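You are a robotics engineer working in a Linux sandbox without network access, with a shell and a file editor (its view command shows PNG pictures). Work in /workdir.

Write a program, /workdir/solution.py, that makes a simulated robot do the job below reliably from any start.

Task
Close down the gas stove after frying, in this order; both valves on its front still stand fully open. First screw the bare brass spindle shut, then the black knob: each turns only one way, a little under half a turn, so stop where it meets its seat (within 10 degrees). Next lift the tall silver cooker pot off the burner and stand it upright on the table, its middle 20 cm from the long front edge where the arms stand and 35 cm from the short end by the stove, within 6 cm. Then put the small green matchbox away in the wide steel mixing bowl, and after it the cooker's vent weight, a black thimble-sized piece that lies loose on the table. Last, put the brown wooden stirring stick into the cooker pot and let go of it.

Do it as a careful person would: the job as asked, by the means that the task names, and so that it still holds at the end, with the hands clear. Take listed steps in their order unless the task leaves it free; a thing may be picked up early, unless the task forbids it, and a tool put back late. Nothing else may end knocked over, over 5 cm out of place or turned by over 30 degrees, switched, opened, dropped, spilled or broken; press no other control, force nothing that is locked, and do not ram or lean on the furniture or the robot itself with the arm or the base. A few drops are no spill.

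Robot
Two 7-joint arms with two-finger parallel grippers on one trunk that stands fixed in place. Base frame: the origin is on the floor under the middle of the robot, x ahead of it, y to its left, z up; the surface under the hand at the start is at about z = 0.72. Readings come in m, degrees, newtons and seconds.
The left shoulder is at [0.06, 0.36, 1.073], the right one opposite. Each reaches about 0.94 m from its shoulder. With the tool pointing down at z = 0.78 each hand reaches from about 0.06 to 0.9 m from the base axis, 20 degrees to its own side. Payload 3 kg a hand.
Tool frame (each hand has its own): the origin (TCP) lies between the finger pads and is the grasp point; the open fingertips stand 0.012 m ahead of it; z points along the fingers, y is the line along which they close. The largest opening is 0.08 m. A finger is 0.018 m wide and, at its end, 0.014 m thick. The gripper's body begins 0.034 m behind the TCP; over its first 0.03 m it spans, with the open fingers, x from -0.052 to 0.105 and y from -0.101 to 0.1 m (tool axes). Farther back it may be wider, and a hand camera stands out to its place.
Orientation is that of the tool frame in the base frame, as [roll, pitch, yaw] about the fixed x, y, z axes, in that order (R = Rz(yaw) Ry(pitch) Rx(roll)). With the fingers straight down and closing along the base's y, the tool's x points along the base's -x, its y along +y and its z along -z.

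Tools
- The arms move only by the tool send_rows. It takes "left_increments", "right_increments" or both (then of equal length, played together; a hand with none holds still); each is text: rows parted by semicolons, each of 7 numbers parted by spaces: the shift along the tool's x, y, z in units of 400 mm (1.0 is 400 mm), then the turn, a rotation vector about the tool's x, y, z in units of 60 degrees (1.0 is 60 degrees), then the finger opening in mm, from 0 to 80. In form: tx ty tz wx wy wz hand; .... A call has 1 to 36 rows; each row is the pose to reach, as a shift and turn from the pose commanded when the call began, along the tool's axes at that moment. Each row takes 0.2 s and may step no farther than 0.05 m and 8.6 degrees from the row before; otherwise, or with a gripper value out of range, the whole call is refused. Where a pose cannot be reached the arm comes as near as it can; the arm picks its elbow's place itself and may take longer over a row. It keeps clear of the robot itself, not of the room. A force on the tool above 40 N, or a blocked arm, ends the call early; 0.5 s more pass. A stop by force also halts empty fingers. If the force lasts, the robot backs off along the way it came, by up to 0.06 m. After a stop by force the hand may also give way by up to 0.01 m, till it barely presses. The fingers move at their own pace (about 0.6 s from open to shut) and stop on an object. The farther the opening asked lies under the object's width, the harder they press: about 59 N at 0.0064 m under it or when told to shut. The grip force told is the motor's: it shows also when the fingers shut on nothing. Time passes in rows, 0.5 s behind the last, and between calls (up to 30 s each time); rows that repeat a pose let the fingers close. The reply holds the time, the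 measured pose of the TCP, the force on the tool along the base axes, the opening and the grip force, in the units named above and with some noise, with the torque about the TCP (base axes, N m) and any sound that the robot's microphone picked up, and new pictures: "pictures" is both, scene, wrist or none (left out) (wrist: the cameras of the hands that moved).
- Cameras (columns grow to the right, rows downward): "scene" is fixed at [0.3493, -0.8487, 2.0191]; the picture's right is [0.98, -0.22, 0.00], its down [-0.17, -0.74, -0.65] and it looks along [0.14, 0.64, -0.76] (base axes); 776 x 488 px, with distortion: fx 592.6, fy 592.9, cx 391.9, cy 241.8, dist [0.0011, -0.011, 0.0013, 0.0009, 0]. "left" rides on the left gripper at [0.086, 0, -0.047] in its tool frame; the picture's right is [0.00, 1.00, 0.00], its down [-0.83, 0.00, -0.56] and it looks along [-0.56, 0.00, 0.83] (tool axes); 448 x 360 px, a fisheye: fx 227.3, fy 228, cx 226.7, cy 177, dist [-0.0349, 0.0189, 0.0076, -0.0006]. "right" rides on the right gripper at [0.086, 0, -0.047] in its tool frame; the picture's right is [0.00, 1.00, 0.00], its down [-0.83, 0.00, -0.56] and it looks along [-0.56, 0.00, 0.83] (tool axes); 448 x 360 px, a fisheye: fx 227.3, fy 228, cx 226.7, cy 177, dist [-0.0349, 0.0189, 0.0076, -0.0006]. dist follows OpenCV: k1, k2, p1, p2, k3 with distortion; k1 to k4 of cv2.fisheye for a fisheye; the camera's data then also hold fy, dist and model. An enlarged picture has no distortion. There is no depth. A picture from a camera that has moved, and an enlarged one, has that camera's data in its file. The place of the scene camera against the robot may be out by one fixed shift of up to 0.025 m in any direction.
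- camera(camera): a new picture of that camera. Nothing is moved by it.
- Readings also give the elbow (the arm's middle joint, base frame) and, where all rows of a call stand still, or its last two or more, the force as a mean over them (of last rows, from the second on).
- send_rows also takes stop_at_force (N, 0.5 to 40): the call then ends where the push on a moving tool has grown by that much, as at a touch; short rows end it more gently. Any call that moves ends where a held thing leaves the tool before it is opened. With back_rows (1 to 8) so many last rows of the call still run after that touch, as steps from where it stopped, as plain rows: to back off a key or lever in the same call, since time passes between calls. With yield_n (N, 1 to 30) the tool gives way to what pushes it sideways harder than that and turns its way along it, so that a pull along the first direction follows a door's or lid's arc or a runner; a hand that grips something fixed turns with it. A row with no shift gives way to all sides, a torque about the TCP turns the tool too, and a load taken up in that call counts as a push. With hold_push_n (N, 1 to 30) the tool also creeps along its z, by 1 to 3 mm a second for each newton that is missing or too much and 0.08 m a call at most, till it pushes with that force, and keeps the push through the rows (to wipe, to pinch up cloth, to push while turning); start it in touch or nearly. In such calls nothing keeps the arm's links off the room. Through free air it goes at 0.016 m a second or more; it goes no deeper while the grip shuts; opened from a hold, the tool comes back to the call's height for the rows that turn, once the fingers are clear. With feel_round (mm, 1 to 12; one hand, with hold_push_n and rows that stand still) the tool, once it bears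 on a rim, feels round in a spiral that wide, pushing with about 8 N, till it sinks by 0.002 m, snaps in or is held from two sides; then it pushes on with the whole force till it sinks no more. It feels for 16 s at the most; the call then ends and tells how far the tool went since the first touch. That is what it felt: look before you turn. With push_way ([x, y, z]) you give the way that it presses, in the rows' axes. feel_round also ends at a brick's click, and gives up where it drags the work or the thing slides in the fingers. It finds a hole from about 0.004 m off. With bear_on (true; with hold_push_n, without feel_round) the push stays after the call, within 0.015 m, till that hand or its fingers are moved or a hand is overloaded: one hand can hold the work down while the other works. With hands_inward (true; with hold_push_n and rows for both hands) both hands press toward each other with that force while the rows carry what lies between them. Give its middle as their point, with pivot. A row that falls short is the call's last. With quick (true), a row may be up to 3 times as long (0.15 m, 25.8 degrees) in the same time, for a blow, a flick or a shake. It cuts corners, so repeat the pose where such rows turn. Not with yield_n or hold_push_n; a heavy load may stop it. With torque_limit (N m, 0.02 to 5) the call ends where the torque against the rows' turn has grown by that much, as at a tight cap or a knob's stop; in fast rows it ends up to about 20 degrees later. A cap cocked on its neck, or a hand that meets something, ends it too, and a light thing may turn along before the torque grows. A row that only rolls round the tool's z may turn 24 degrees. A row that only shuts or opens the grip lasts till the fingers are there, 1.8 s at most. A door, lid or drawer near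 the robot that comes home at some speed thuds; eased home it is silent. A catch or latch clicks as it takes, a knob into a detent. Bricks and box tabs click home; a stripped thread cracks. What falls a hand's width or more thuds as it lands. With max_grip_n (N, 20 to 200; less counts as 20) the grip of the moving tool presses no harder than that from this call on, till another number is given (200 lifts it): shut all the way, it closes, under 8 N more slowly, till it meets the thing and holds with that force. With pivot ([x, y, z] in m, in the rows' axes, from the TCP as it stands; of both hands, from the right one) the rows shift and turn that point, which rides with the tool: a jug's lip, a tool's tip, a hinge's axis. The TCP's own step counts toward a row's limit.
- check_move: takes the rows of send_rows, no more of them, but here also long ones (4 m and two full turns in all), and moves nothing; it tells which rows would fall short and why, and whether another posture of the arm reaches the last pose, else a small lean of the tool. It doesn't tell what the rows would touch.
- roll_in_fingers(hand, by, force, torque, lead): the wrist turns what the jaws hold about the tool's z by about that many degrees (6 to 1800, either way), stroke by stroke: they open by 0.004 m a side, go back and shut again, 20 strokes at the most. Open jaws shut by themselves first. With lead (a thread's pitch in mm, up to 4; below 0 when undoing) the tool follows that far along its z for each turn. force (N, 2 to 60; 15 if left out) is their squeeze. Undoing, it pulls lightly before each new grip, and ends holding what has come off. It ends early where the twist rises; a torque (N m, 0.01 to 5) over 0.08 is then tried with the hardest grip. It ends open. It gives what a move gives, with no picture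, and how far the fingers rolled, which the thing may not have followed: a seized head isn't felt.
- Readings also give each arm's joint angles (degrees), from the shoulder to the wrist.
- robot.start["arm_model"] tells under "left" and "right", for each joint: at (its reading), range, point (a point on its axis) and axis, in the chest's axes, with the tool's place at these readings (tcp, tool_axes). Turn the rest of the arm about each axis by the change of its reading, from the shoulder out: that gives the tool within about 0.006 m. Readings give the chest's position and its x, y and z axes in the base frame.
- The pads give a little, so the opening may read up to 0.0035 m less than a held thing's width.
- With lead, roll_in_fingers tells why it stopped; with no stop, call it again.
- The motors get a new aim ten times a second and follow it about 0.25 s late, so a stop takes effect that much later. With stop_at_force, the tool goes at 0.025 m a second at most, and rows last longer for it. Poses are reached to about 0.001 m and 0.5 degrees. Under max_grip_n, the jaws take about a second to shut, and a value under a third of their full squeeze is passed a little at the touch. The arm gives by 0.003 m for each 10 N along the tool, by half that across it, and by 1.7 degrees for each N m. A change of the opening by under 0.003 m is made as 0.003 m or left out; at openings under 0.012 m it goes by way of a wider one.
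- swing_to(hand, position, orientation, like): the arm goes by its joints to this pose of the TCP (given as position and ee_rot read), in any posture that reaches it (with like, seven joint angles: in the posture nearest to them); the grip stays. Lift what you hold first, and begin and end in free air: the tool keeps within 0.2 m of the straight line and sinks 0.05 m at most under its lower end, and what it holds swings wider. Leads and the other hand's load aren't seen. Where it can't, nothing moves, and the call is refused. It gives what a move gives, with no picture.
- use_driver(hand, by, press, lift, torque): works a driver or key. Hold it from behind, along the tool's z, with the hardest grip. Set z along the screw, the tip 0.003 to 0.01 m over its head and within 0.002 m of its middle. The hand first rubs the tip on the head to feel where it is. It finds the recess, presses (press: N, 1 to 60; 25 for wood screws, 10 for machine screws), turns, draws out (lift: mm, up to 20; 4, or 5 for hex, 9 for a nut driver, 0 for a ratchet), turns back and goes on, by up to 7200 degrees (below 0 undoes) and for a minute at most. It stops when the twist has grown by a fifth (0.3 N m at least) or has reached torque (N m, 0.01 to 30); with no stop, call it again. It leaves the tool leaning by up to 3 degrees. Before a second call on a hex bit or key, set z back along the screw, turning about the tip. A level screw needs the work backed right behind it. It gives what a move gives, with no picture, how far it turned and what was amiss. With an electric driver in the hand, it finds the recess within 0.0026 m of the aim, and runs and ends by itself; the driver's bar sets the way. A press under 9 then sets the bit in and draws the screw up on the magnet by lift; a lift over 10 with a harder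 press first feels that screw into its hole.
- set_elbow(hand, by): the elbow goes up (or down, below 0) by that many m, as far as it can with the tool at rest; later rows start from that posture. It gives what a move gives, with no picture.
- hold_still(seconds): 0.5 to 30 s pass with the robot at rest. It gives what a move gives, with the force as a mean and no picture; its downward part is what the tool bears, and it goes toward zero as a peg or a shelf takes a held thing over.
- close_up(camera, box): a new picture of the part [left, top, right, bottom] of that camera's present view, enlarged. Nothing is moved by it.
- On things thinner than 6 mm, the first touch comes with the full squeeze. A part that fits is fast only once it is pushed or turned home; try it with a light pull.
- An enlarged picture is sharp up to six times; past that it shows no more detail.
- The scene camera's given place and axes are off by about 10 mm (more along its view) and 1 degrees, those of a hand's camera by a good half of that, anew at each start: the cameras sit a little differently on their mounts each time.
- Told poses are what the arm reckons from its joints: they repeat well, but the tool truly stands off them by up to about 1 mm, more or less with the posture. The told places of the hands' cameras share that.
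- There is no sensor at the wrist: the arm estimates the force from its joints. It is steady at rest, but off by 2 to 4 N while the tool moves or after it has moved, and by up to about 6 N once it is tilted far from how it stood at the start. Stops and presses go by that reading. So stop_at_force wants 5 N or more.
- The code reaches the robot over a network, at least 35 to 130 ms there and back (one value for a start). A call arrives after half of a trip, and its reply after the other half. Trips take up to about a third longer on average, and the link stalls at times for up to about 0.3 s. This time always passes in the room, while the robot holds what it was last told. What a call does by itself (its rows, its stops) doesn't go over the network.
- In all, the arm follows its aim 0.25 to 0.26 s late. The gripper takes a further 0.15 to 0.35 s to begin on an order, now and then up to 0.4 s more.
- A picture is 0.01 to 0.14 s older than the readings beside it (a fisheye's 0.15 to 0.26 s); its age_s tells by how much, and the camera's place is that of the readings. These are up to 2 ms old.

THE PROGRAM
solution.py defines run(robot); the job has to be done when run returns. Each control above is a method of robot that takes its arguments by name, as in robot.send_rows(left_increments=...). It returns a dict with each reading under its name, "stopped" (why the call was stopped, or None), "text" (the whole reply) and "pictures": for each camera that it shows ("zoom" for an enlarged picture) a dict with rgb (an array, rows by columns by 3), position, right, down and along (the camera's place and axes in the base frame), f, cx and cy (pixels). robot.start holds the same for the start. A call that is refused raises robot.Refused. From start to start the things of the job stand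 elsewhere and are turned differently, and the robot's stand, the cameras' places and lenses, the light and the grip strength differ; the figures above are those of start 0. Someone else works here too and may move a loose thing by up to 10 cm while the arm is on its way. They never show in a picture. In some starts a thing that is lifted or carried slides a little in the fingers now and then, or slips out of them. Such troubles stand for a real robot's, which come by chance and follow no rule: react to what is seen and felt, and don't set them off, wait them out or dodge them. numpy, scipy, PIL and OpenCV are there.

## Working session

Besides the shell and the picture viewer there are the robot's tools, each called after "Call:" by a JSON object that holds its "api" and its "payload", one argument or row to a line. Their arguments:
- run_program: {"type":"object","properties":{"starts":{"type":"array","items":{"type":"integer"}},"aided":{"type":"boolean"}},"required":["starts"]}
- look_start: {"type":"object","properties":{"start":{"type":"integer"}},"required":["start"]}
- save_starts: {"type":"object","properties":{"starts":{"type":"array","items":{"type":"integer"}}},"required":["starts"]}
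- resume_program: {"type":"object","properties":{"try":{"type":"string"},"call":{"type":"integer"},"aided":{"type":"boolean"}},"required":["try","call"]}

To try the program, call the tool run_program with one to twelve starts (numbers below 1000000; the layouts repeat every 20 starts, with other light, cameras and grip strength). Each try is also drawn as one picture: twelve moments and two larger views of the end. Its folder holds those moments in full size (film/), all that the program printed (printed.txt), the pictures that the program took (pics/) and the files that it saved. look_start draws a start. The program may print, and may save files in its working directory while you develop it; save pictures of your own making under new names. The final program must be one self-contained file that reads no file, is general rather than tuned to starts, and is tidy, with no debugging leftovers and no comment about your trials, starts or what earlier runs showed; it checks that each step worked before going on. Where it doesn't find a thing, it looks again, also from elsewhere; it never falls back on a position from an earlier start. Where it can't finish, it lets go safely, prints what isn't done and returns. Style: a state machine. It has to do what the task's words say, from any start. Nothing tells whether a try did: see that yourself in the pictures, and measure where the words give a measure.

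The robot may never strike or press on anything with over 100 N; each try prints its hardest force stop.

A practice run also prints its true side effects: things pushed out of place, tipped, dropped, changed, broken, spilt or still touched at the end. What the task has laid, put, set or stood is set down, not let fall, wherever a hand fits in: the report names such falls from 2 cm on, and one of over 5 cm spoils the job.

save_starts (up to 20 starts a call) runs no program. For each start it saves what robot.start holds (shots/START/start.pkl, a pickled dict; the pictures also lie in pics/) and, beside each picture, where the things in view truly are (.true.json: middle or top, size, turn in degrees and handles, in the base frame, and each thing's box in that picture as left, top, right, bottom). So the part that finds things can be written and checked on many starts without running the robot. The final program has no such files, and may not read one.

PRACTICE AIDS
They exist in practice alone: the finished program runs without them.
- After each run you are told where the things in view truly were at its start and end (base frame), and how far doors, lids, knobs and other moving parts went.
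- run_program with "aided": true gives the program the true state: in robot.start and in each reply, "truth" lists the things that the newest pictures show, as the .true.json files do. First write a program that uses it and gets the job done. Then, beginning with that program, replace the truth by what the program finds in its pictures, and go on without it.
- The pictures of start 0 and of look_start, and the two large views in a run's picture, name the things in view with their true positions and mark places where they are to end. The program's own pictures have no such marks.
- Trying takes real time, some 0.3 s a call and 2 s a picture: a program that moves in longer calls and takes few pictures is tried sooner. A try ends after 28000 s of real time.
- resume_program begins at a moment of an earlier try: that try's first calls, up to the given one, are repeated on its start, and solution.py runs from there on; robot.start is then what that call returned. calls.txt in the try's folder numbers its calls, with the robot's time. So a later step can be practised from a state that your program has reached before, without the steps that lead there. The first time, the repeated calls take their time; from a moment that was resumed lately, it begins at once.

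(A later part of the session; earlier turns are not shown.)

Call:
{"api": "run_program", "payload": {
  "starts": [258,278,298,243,246,248,225,230,232,235]
}}

```text
start 258: the program ran to its end; ended at 599 s after 358 calls; force stops 1, the hardest at 40 N; side effects: matchbox was let fall 2 cm into its place; cooker vent weight was let fall 3 cm into its place; picture: runs/059_start258/film.png
truly, at the start (base frame, m): brass gas spindle middle [0.661, 0.272, 0.795], turned to 160.0 degrees (shut 0.0, open 160.0); black gas knob middle [0.661, -0.092, 0.795], turned to 160.0 degrees (shut 0.0, open 160.0); pressure cooker pot middle [0.833, 0.253, 0.913], turned -90.0 degrees; cooking table top [0.535, -0.316, 0.72], turned -90.0 degrees; matchbox middle [0.572, 0.228, 0.727], turned -42.0 degrees; steel mixing bowl middle [0.28, -0.371, 0.751], turned 90.0 degrees; cooker vent weight middle [0.469, -0.473, 0.729], turned 102.0 degrees; wooden stirring stick middle [0.452, 0.157, 0.724], turned -94.0 degrees; power key middle [0.694, -0.147, 0.898], slid to -0.0 (shut 0.0, open 0.002); plus key middle [0.703, -0.107, 0.9], slid to -0.0 (shut 0.0, open 0.002); egg middle [0.823, -0.102, 0.927], turned 169.0 degrees; minus key middle [0.709, -0.017, 0.9], slid to -0.0 (shut 0.0, open 0.002); blue jar lid middle [0.598, -0.189, 0.838], turned -90.0 degrees; spent match middle [0.706, 0.221, 0.826], turned 47.0 degrees; spent match middle [0.719, 0.198, 0.826], turned 42.0 degrees; egg middle [0.83, -0.048, 0.927], turned 22.0 degrees
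truly, at the end (base frame, m): black gas knob middle [0.661, -0.093, 0.795], turned to 0.0 degrees (shut 0.0, open 160.0); pressure cooker pot middle [0.379, 0.072, 0.788], turned -91.0 degrees; cooking table top [0.535, -0.316, 0.72], turned -90.0 degrees; matchbox middle [0.281, -0.359, 0.731], turned -105.0 degrees; steel mixing bowl middle [0.28, -0.371, 0.751], turned 90.0 degrees; cooker vent weight middle [0.305, -0.376, 0.733], turned -48.0 degrees
truly, parts that move: brass gas spindle turns from 0 (shut) to 160 (open) degrees: 160 at the start, -0 to 160 on the way, 0 at the end; black gas knob turns from 0 (shut) to 160 (open) degrees: 160 at the start, -0 to 160 on the way, 0 at the end; power key slides from 0 (shut) to 2 (open) mm: -0 at the start, -0 to -0 on the way, -0 at the end; plus key slides from 0 (shut) to 2 (open) mm: -0 at the start, -0 to -0 on the way, -0 at the end; minus key slides from 0 (shut) to 2 (open) mm: -0 at the start, -0 to -0 on the way, -0 at the end; matchbox tray slides from 0 (shut) to 36 (open) mm: 0 at the start, 0 to 0 on the way, 0 at the end
weight: the fingers do not get down to the weight
weight: the fingers do not get down to the weight

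start 278: the program ran to its end; ended at 548 s after 311 calls; force stops 0; side effects: none; picture: runs/059_start278/film.png
truly, at the start (base frame, m): brass gas spindle middle [0.661, 0.272, 0.795], turned to 160.0 degrees (shut 0.0, open 160.0); black gas knob middle [0.661, -0.092, 0.795], turned to 160.0 degrees (shut 0.0, open 160.0); pressure cooker pot middle [0.833, 0.253, 0.913], turned -90.0 degrees; cooking table top [0.535, -0.316, 0.72], turned -90.0 degrees; matchbox middle [0.572, 0.228, 0.727], turned -42.0 degrees; steel mixing bowl middle [0.28, -0.371, 0.751], turned 90.0 degrees; cooker vent weight middle [0.469, -0.473, 0.729], turned 102.0 degrees; wooden stirring stick middle [0.452, 0.157, 0.724], turned -94.0 degrees; power key middle [0.694, -0.147, 0.898], slid to -0.0 (shut 0.0, open 0.002); plus key middle [0.703, -0.107, 0.9], slid to -0.0 (shut 0.0, open 0.002); blue jar lid middle [0.598, -0.189, 0.838], turned -90.0 degrees; minus key middle [0.709, -0.017, 0.9], slid to -0.0 (shut 0.0, open 0.002); egg middle [0.823, -0.102, 0.927], turned 169.0 degrees; spent match middle [0.706, 0.221, 0.826], turned 47.0 degrees; spent match middle [0.719, 0.198, 0.826], turned 42.0 degrees; turmeric jar middle [0.598, -0.189, 0.781], turned -90.0 degrees
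truly, at the end (base frame, m): pressure cooker pot middle [0.374, 0.071, 0.788], turned -93.0 degrees; cooking table top [0.535, -0.316, 0.72], turned -90.0 degrees; matchbox middle [0.275, -0.351, 0.731], turned -110.0 degrees; steel mixing bowl middle [0.28, -0.371, 0.751], turned 90.0 degrees; cooker vent weight middle [0.301, -0.373, 0.733], turned 114.0 degrees; wooden stirring stick middle [0.372, 0.069, 0.767], turned -91.0 degrees
truly, parts that move: brass gas spindle turns from 0 (shut) to 160 (open) degrees: 160 at the start, 0 to 160 on the way, 0 at the end; black gas knob turns from 0 (shut) to 160 (open) degrees: 160 at the start, -0 to 160 on the way, 0 at the end; power key slides from 0 (shut) to 2 (open) mm: -0 at the start, -0 to -0 on the way, -0 at the end; plus key slides from 0 (shut) to 2 (open) mm: -0 at the start, -0 to -0 on the way, -0 at the end; minus key slides from 0 (shut) to 2 (open) mm: -0 at the start, -0 to -0 on the way, -0 at the end; matchbox tray slides from 0 (shut) to 36 (open) mm: 0 at the start, 0 to 0 on the way, 0 at the end
weight: the fingers do not get down to the weight

start 298: the program ran to its end; ended at 486 s after 309 calls; force stops 0; side effects: cooker vent weight was let fall 2 cm into its place; wooden stirring stick was let fall 2 cm into its place; picture: runs/059_start298/film.png
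truly, at the start (base frame, m): black gas knob middle [0.661, -0.092, 0.795], turned to 160.0 degrees (shut 0.0, open 160.0); pressure cooker pot middle [0.833, 0.253, 0.913], turned -90.0 degrees; cooking table top [0.535, -0.316, 0.72], turned -90.0 degrees; matchbox middle [0.572, 0.228, 0.727], turned -42.0 degrees; steel mixing bowl middle [0.28, -0.371, 0.751], turned 90.0 degrees; cooker vent weight middle [0.469, -0.473, 0.729], turned 102.0 degrees; wooden stirring stick middle [0.452, 0.157, 0.724], turned -94.0 degrees; power key middle [0.694, -0.147, 0.898], slid to -0.0 (shut 0.0, open 0.002); blue jar lid middle [0.598, -0.189, 0.838], turned -90.0 degrees; egg middle [0.823, -0.102, 0.927], turned 169.0 degrees; egg middle [0.83, -0.048, 0.927], turned 22.0 degrees; egg middle [0.875, -0.106, 0.927], turned -178.0 degrees; turmeric jar middle [0.598, -0.189, 0.781], turned -90.0 degrees; induction cooktop middle [0.832, -0.073, 0.872], turned -94.0 degrees; egg middle [0.896, -0.049, 0.927], turned 115.0 degrees
truly, at the end (base frame, m): black gas knob middle [0.661, -0.092, 0.795], turned to 0.0 degrees (shut 0.0, open 160.0); pressure cooker pot middle [0.379, 0.072, 0.788], turned -91.0 degrees; cooking table top [0.535, -0.316, 0.72], turned -90.0 degrees; matchbox middle [0.286, -0.351, 0.731], turned -105.0 degrees; steel mixing bowl middle [0.28, -0.371, 0.751], turned 90.0 degrees; cooker vent weight middle [0.28, -0.39, 0.733], turned 129.0 degrees; wooden stirring stick middle [0.376, 0.07, 0.767], turned -89.0 degrees
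truly, parts that move: black gas knob turns from 0 (shut) to 160 (open) degrees: 160 at the start, -0 to 160 on the way, 0 at the end; power key slides from 0 (shut) to 2 (open) mm: -0 at the start, -0 to -0 on the way, -0 at the end; brass gas spindle turns from 0 (shut) to 160 (open) degrees: 160 at the start, -0 to 160 on the way, 0 at the end; plus key slides from 0 (shut) to 2 (open) mm: -0 at the start, -0 to -0 on the way, -0 at the end; minus key slides from 0 (shut) to 2 (open) mm: -0 at the start, -0 to -0 on the way, -0 at the end; matchbox tray slides from 0 (shut) to 36 (open) mm: 0 at the start, 0 to 0 on the way, 0 at the end
weight: the fingers do not get down to the weight

start 243: the program ran to its end; ended at 471 s after 276 calls; force stops 0; side effects: wooden stirring stick was let fall 2 cm into its place; picture: runs/059_start243/film.png
truly, at the start (base frame, m): brass gas spindle middle [0.661, 0.272, 0.795], turned to 160.0 degrees (shut 0.0, open 160.0); black gas knob middle [0.661, -0.092, 0.795], turned to 160.0 degrees (shut 0.0, open 160.0); pressure cooker pot middle [0.833, 0.253, 0.913], turned -90.0 degrees; cooking table top [0.535, -0.316, 0.72], turned -90.0 degrees; matchbox middle [0.572, 0.228, 0.727], turned -42.0 degrees; steel mixing bowl middle [0.342, -0.322, 0.751], turned -109.0 degrees; cooker vent weight middle [0.477, -0.345, 0.729], turned -28.0 degrees; wooden stirring stick middle [0.388, 0.252, 0.724], turned 8.0 degrees; power key middle [0.694, -0.147, 0.898], slid to -0.0 (shut 0.0, open 0.002); plus key middle [0.703, -0.107, 0.9], slid to -0.0 (shut 0.0, open 0.002); egg middle [0.823, -0.102, 0.927], turned 169.0 degrees; blue jar lid middle [0.598, -0.189, 0.838], turned -90.0 degrees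; minus key middle [0.709, -0.017, 0.9], slid to -0.0 (shut 0.0, open 0.002); egg middle [0.83, -0.048, 0.927], turned 22.0 degrees; egg middle [0.875, -0.106, 0.927], turned -178.0 degrees; induction cooktop middle [0.832, -0.073, 0.872], turned -94.0 degrees
truly, at the end (base frame, m): brass gas spindle middle [0.661, 0.272, 0.795], turned to 0.0 degrees (shut 0.0, open 160.0); black gas knob middle [0.661, -0.092, 0.795], turned to 0.0 degrees (shut 0.0, open 160.0); pressure cooker pot middle [0.376, 0.074, 0.788], turned -90.0 degrees; cooking table top [0.535, -0.316, 0.72], turned -90.0 degrees; matchbox middle [0.347, -0.308, 0.731], turned -120.0 degrees; steel mixing bowl middle [0.342, -0.322, 0.751], turned -109.0 degrees; cooker vent weight middle [0.368, -0.335, 0.733], turned -43.0 degrees; wooden stirring stick middle [0.372, 0.072, 0.769], turned -86.0 degrees
truly, parts that move: brass gas spindle turns from 0 (shut) to 160 (open) degrees: 160 at the start, -0 to 160 on the way, 0 at the end; black gas knob turns from 0 (shut) to 160 (open) degrees: 160 at the start, -0 to 160 on the way, 0 at the end; power key slides from 0 (shut) to 2 (open) mm: -0 at the start, -0 to -0 on the way, -0 at the end; plus key slides from 0 (shut) to 2 (open) mm: -0 at the start, -0 to -0 on the way, -0 at the end; minus key slides from 0 (shut) to 2 (open) mm: -0 at the start, -0 to -0 on the way, -0 at the end; matchbox tray slides from 0 (shut) to 36 (open) mm: 0 at the start, 0 to 0 on the way, 0 at the end

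start 246: the program ran to its end; ended at 421 s after 253 calls; force stops 0; side effects: none; picture: runs/059_start246/film.png
truly, at the start (base frame, m): black gas knob middle [0.661, -0.092, 0.795], turned to 160.0 degrees (shut 0.0, open 160.0); pressure cooker pot middle [0.833, 0.253, 0.913], turned -90.0 degrees; cooking table top [0.535, -0.316, 0.72], turned -90.0 degrees; matchbox middle [0.572, 0.228, 0.727], turned -42.0 degrees; steel mixing bowl middle [0.26, -0.195, 0.751], turned 1.0 degrees; cooker vent weight middle [0.398, -0.281, 0.729], turned 27.0 degrees; wooden stirring stick middle [0.478, 0.405, 0.724], turned 175.0 degrees; power key middle [0.694, -0.147, 0.898], slid to -0.0 (shut 0.0, open 0.002); plus key middle [0.703, -0.107, 0.9], slid to -0.0 (shut 0.0, open 0.002); blue jar lid middle [0.598, -0.189, 0.838], turned -90.0 degrees; minus key middle [0.709, -0.017, 0.9], slid to -0.0 (shut 0.0, open 0.002)
truly, at the end (base frame, m): brass gas spindle middle [0.661, 0.272, 0.795], turned to 0.0 degrees (shut 0.0, open 160.0); black gas knob middle [0.661, -0.092, 0.795], turned to 0.0 degrees (shut 0.0, open 160.0); pressure cooker pot middle [0.376, 0.074, 0.788], turned -90.0 degrees; cooking table top [0.535, -0.316, 0.72], turned -90.0 degrees; matchbox middle [0.266, -0.183, 0.731], turned -134.0 degrees; steel mixing bowl middle [0.26, -0.195, 0.751], turned 1.0 degrees; cooker vent weight middle [0.236, -0.215, 0.733], turned -33.0 degrees; wooden stirring stick middle [0.369, 0.074, 0.77], turned 108.0 degrees
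truly, parts that move: black gas knob turns from 0 (shut) to 160 (open) degrees: 160 at the start, -0 to 160 on the way, 0 at the end; power key slides from 0 (shut) to 2 (open) mm: -0 at the start, -0 to -0 on the way, -0 at the end; plus key slides from 0 (shut) to 2 (open) mm: -0 at the start, -0 to -0 on the way, -0 at the end; minus key slides from 0 (shut) to 2 (open) mm: -0 at the start, -0 to -0 on the way, -0 at the end; brass gas spindle turns from 0 (shut) to 160 (open) degrees: 160 at the start, -0 to 160 on the way, 0 at the end; matchbox tray slides from 0 (shut) to 36 (open) mm: 0 at the start, 0 to 0 on the way, 0 at the end

start 248: the program ran to its end; ended at 582 s after 381 calls; force stops 0; side effects: none; picture: runs/059_start248/film.png
truly, at the start (base frame, m): brass gas spindle middle [0.761, 0.372, 0.795], turned to 160.0 degrees (shut 0.0, open 160.0); black gas knob middle [0.761, 0.008, 0.795], turned to 160.0 degrees (shut 0.0, open 160.0); pressure cooker pot middle [0.933, 0.353, 0.913], turned -90.0 degrees; cooking table top [0.635, -0.216, 0.72], turned -90.0 degrees; matchbox middle [0.672, 0.328, 0.727], turned -42.0 degrees; steel mixing bowl middle [0.349, -0.121, 0.751], turned -8.0 degrees; cooker vent weight middle [0.288, -0.287, 0.729], turned -108.0 degrees; wooden stirring stick middle [0.523, 0.441, 0.724], turned 19.0 degrees; power key middle [0.794, -0.047, 0.898], slid to -0.0 (shut 0.0, open 0.002); blue jar lid middle [0.698, -0.089, 0.838], turned -90.0 degrees; plus key middle [0.803, -0.007, 0.9], slid to -0.0 (shut 0.0, open 0.002)
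truly, at the end (base frame, m): brass gas spindle middle [0.761, 0.371, 0.795], turned to 0.0 degrees (shut 0.0, open 160.0); black gas knob middle [0.761, 0.007, 0.795], turned to 0.0 degrees (shut 0.0, open 160.0); pressure cooker pot middle [0.479, 0.163, 0.788], turned -93.0 degrees; cooking table top [0.635, -0.216, 0.72], turned -90.0 degrees; matchbox middle [0.351, -0.113, 0.731], turned -120.0 degrees; steel mixing bowl middle [0.349, -0.121, 0.751], turned -8.0 degrees; cooker vent weight middle [0.349, -0.119, 0.748], turned -82.0 degrees; wooden stirring stick middle [0.48, 0.162, 0.767], turned -73.0 degrees
truly, parts that move: brass gas spindle turns from 0 (shut) to 160 (open) degrees: 160 at the start, -0 to 160 on the way, 0 at the end; black gas knob turns from 0 (shut) to 160 (open) degrees: 160 at the start, -0 to 160 on the way, 0 at the end; power key slides from 0 (shut) to 2 (open) mm: -0 at the start, -0 to -0 on the way, -0 at the end; plus key slides from 0 (shut) to 2 (open) mm: -0 at the start, -0 to -0 on the way, -0 at the end; minus key slides from 0 (shut) to 2 (open) mm: -0 at the start, -0 to -0 on the way, -0 at the end; matchbox tray slides from 0 (shut) to 36 (open) mm: 0 at the start, 0 to 0 on the way, 0 at the end
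make_room: not found: weight
the matchbox was let go in its vessel and is not on the table, but it does not show

start 225: the program ran to its end; ended at 437 s after 250 calls; force stops 0; side effects: none; picture: runs/059_start225/film.png
truly, at the start (base frame, m): brass gas spindle middle [0.661, 0.322, 0.795], turned to 160.0 degrees (shut 0.0, open 160.0); black gas knob middle [0.661, -0.042, 0.795], turned to 160.0 degrees (shut 0.0, open 160.0); pressure cooker pot middle [0.833, 0.303, 0.913], turned -90.0 degrees; cooking table top [0.535, -0.266, 0.72], turned -90.0 degrees; matchbox middle [0.572, 0.278, 0.727], turned -42.0 degrees; steel mixing bowl middle [0.384, -0.086, 0.751], turned -21.0 degrees; cooker vent weight middle [0.207, -0.218, 0.729], turned 91.0 degrees; wooden stirring stick middle [0.283, 0.35, 0.724], turned 7.0 degrees; power key middle [0.694, -0.097, 0.898], slid to -0.0 (shut 0.0, open 0.002); plus key middle [0.703, -0.057, 0.9], slid to -0.0 (shut 0.0, open 0.002); minus key middle [0.709, 0.033, 0.9], slid to -0.0 (shut 0.0, open 0.002); blue jar lid middle [0.598, -0.139, 0.838], turned -90.0 degrees; egg middle [0.824, -0.052, 0.927], turned 169.0 degrees; egg middle [0.83, 0.002, 0.927], turned 22.0 degrees; egg middle [0.875, -0.056, 0.927], turned -178.0 degrees; turmeric jar middle [0.598, -0.139, 0.781], turned -90.0 degrees
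truly, at the end (base frame, m): brass gas spindle middle [0.661, 0.322, 0.795], turned to 0.0 degrees (shut 0.0, open 160.0); black gas knob middle [0.661, -0.042, 0.795], turned to 0.0 degrees (shut 0.0, open 160.0); pressure cooker pot middle [0.377, 0.124, 0.788], turned -91.0 degrees; cooking table top [0.535, -0.266, 0.72], turned -90.0 degrees; matchbox middle [0.38, -0.089, 0.731], turned -135.0 degrees; steel mixing bowl middle [0.384, -0.086, 0.751], turned -21.0 degrees; cooker vent weight middle [0.406, -0.106, 0.733], turned 167.0 degrees; wooden stirring stick middle [0.378, 0.12, 0.773], turned -90.0 degrees
truly, parts that move: brass gas spindle turns from 0 (shut) to 160 (open) degrees: 160 at the start, -0 to 160 on the way, 0 at the end; black gas knob turns from 0 (shut) to 160 (open) degrees: 160 at the start, -0 to 160 on the way, 0 at the end; power key slides from 0 (shut) to 2 (open) mm: -0 at the start, -0 to -0 on the way, -0 at the end; plus key slides from 0 (shut) to 2 (open) mm: -0 at the start, -0 to -0 on the way, -0 at the end; minus key slides from 0 (shut) to 2 (open) mm: -0 at the start, -0 to -0 on the way, -0 at the end; matchbox tray slides from 0 (shut) to 36 (open) mm: 0 at the start, 0 to 0 on the way, 0 at the end

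start 230: the program ran to its end; ended at 431 s after 234 calls; force stops 0; side effects: none; picture: runs/059_start230/film.png
truly, at the start (base frame, m): brass gas spindle middle [0.661, 0.322, 0.795], turned to 160.0 degrees (shut 0.0, open 160.0); black gas knob middle [0.661, -0.042, 0.795], turned to 160.0 degrees (shut 0.0, open 160.0); pressure cooker pot middle [0.833, 0.303, 0.913], turned -90.0 degrees; cooking table top [0.535, -0.266, 0.72], turned -90.0 degrees; matchbox middle [0.572, 0.278, 0.727], turned -42.0 degrees; steel mixing bowl middle [0.255, -0.089, 0.751], turned 25.0 degrees; cooker vent weight middle [0.509, -0.2, 0.729], turned 41.0 degrees; wooden stirring stick middle [0.388, 0.427, 0.724], turned -161.0 degrees; plus key middle [0.703, -0.057, 0.9], slid to -0.0 (shut 0.0, open 0.002); power key middle [0.694, -0.097, 0.898], slid to -0.0 (shut 0.0, open 0.002); minus key middle [0.709, 0.033, 0.9], slid to -0.0 (shut 0.0, open 0.002); blue jar lid middle [0.598, -0.139, 0.838], turned -90.0 degrees; egg middle [0.824, -0.052, 0.927], turned 169.0 degrees; egg middle [0.83, 0.002, 0.927], turned 22.0 degrees
truly, at the end (base frame, m): brass gas spindle middle [0.661, 0.322, 0.795], turned to 0.0 degrees (shut 0.0, open 160.0); black gas knob middle [0.661, -0.042, 0.795], turned to 0.0 degrees (shut 0.0, open 160.0); pressure cooker pot middle [0.379, 0.123, 0.788], turned -90.0 degrees; cooking table top [0.535, -0.266, 0.72], turned -90.0 degrees; matchbox middle [0.252, -0.077, 0.731], turned -90.0 degrees; steel mixing bowl middle [0.255, -0.089, 0.751], turned 25.0 degrees; cooker vent weight middle [0.253, -0.113, 0.733], turned -34.0 degrees; wooden stirring stick middle [0.376, 0.124, 0.769], turned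 60.0 degrees
truly, parts that move: brass gas spindle turns from 0 (shut) to 160 (open) degrees: 160 at the start, -0 to 160 on the way, 0 at the end; black gas knob turns from 0 (shut) to 160 (open) degrees: 160 at the start, -0 to 160 on the way, 0 at the end; plus key slides from 0 (shut) to 2 (open) mm: -0 at the start, -0 to -0 on the way, -0 at the end; power key slides from 0 (shut) to 2 (open) mm: -0 at the start, -0 to -0 on the way, -0 at the end; minus key slides from 0 (shut) to 2 (open) mm: -0 at the start, -0 to -0 on the way, -0 at the end; matchbox tray slides from 0 (shut) to 36 (open) mm: 0 at the start, 0 to 0 on the way, 0 at the end

start 232: the program ran to its end; ended at 611 s after 331 calls; force stops 0; side effects: none; picture: runs/059_start232/film.png
truly, at the start (base frame, m): brass gas spindle middle [0.661, 0.322, 0.795], turned to 160.0 degrees (shut 0.0, open 160.0); black gas knob middle [0.661, -0.042, 0.795], turned to 160.0 degrees (shut 0.0, open 160.0); pressure cooker pot middle [0.833, 0.303, 0.913], turned -90.0 degrees; cooking table top [0.535, -0.266, 0.72], turned -90.0 degrees; matchbox middle [0.572, 0.278, 0.727], turned -42.0 degrees; steel mixing bowl middle [0.358, -0.136, 0.751], turned -15.0 degrees; cooker vent weight middle [0.473, -0.098, 0.729], turned -93.0 degrees; wooden stirring stick middle [0.377, 0.267, 0.724], turned -62.0 degrees; plus key middle [0.703, -0.057, 0.9], slid to -0.0 (shut 0.0, open 0.002); power key middle [0.694, -0.097, 0.898], slid to -0.0 (shut 0.0, open 0.002); minus key middle [0.709, 0.033, 0.9], slid to -0.0 (shut 0.0, open 0.002); egg middle [0.824, -0.052, 0.927], turned 169.0 degrees; blue jar lid middle [0.598, -0.139, 0.838], turned -90.0 degrees; egg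 middle [0.83, 0.002, 0.927], turned 22.0 degrees
truly, at the end (base frame, m): brass gas spindle middle [0.661, 0.322, 0.795], turned to 0.0 degrees (shut 0.0, open 160.0); black gas knob middle [0.661, -0.042, 0.795], turned to 0.0 degrees (shut 0.0, open 160.0); pressure cooker pot middle [0.38, 0.128, 0.788], turned -90.0 degrees; cooking table top [0.535, -0.266, 0.72], turned -90.0 degrees; matchbox middle [0.363, -0.128, 0.731], turned -120.0 degrees; steel mixing bowl middle [0.358, -0.136, 0.751], turned -15.0 degrees; cooker vent weight middle [0.343, -0.166, 0.733], turned 102.0 degrees; wooden stirring stick middle [0.381, 0.128, 0.768], turned -74.0 degrees
truly, parts that move: brass gas spindle turns from 0 (shut) to 160 (open) degrees: 160 at the start, -0 to 160 on the way, 0 at the end; black gas knob turns from 0 (shut) to 160 (open) degrees: 160 at the start, -0 to 160 on the way, 0 at the end; plus key slides from 0 (shut) to 2 (open) mm: -0 at the start, -0 to -0 on the way, -0 at the end; power key slides from 0 (shut) to 2 (open) mm: -0 at the start, -0 to -0 on the way, -0 at the end; minus key slides from 0 (shut) to 2 (open) mm: -0 at the start, -0 to -0 on the way, -0 at the end; matchbox tray slides from 0 (shut) to 36 (open) mm: 0 at the start, 0 to 0 on the way, 0 at the end
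make_room: the right arm does not reach [ 0.35 -0.4   0.77]
stick: something is in the way above the stick

start 235: the program ran to its end; ended at 511 s after 292 calls; force stops 0; side effects: wooden stirring stick was let fall 2 cm into its place; picture: runs/059_start235/film.png
truly, at the start (base frame, m): brass gas spindle middle [0.711, 0.272, 0.795], turned to 160.0 degrees (shut 0.0, open 160.0); black gas knob middle [0.711, -0.092, 0.795], turned to 160.0 degrees (shut 0.0, open 160.0); pressure cooker pot middle [0.883, 0.253, 0.913], turned -90.0 degrees; cooking table top [0.585, -0.316, 0.72], turned -90.0 degrees; matchbox middle [0.622, 0.228, 0.727], turned -42.0 degrees; steel mixing bowl middle [0.358, -0.168, 0.751], turned -151.0 degrees; cooker vent weight middle [0.408, -0.397, 0.729], turned -101.0 degrees; wooden stirring stick middle [0.428, 0.198, 0.724], turned -66.0 degrees
truly, at the end (base frame, m): brass gas spindle middle [0.711, 0.272, 0.795], turned to 0.0 degrees (shut 0.0, open 160.0); black gas knob middle [0.711, -0.092, 0.795], turned to 0.0 degrees (shut 0.0, open 160.0); pressure cooker pot middle [0.429, 0.074, 0.788], turned -90.0 degrees; cooking table top [0.585, -0.316, 0.72], turned -90.0 degrees; matchbox middle [0.365, -0.155, 0.731], turned -135.0 degrees; steel mixing bowl middle [0.358, -0.168, 0.751], turned -151.0 degrees; cooker vent weight middle [0.38, -0.189, 0.733], turned -11.0 degrees; wooden stirring stick middle [0.425, 0.074, 0.768], turned -74.0 degrees
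truly, parts that move: brass gas spindle turns from 0 (shut) to 160 (open) degrees: 160 at the start, -0 to 160 on the way, 0 at the end; black gas knob turns from 0 (shut) to 160 (open) degrees: 160 at the start, -0 to 160 on the way, 0 at the end; power key slides from 0 (shut) to 2 (open) mm: -0 at the start, -0 to -0 on the way, -0 at the end; minus key slides from 0 (shut) to 2 (open) mm: -0 at the start, -0 to -0 on the way, -0 at the end; matchbox tray slides from 0 (shut) to 36 (open) mm: 0 at the start, 0 to 0 on the way, 0 at the end; plus key slides from 0 (shut) to 2 (open) mm: -0 at the start, -0 to -0 on the way, -0 at the end
```

```bash
cd /workdir && ls && ls runs | tail -12 && wc -l src/*.py && cat build.sh
```

```text
__pycache__
build.sh
dev
mont.py
pics
runs
shots
solution.py
src
start0
summ.py
v
057_start18
058_start18
059_start225
059_start230
059_start232
059_start235
059_start243
059_start246
059_start248
059_start258
059_start278
059_start298
  144 src/a_geometry.py
   72 src/b1_calib.py
   64 src/b2_valves.py
  232 src/b3_things.py
  149 src/b4_room.py
  223 src/c_arm.py
  193 src/d_plan.py
  610 src/e_job.py
 1687 total
#!/bin/sh
# build.sh [final]: concatenates src/ into solution.py; "final" drops the lines marked "# dev"
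cd /workdir
if [ "$1" = final ]; then cat src/*.py | grep -v '# dev$' > solution.py; else cat src/*.py > solution.py; fi
python3 -m py_compile solution.py
```

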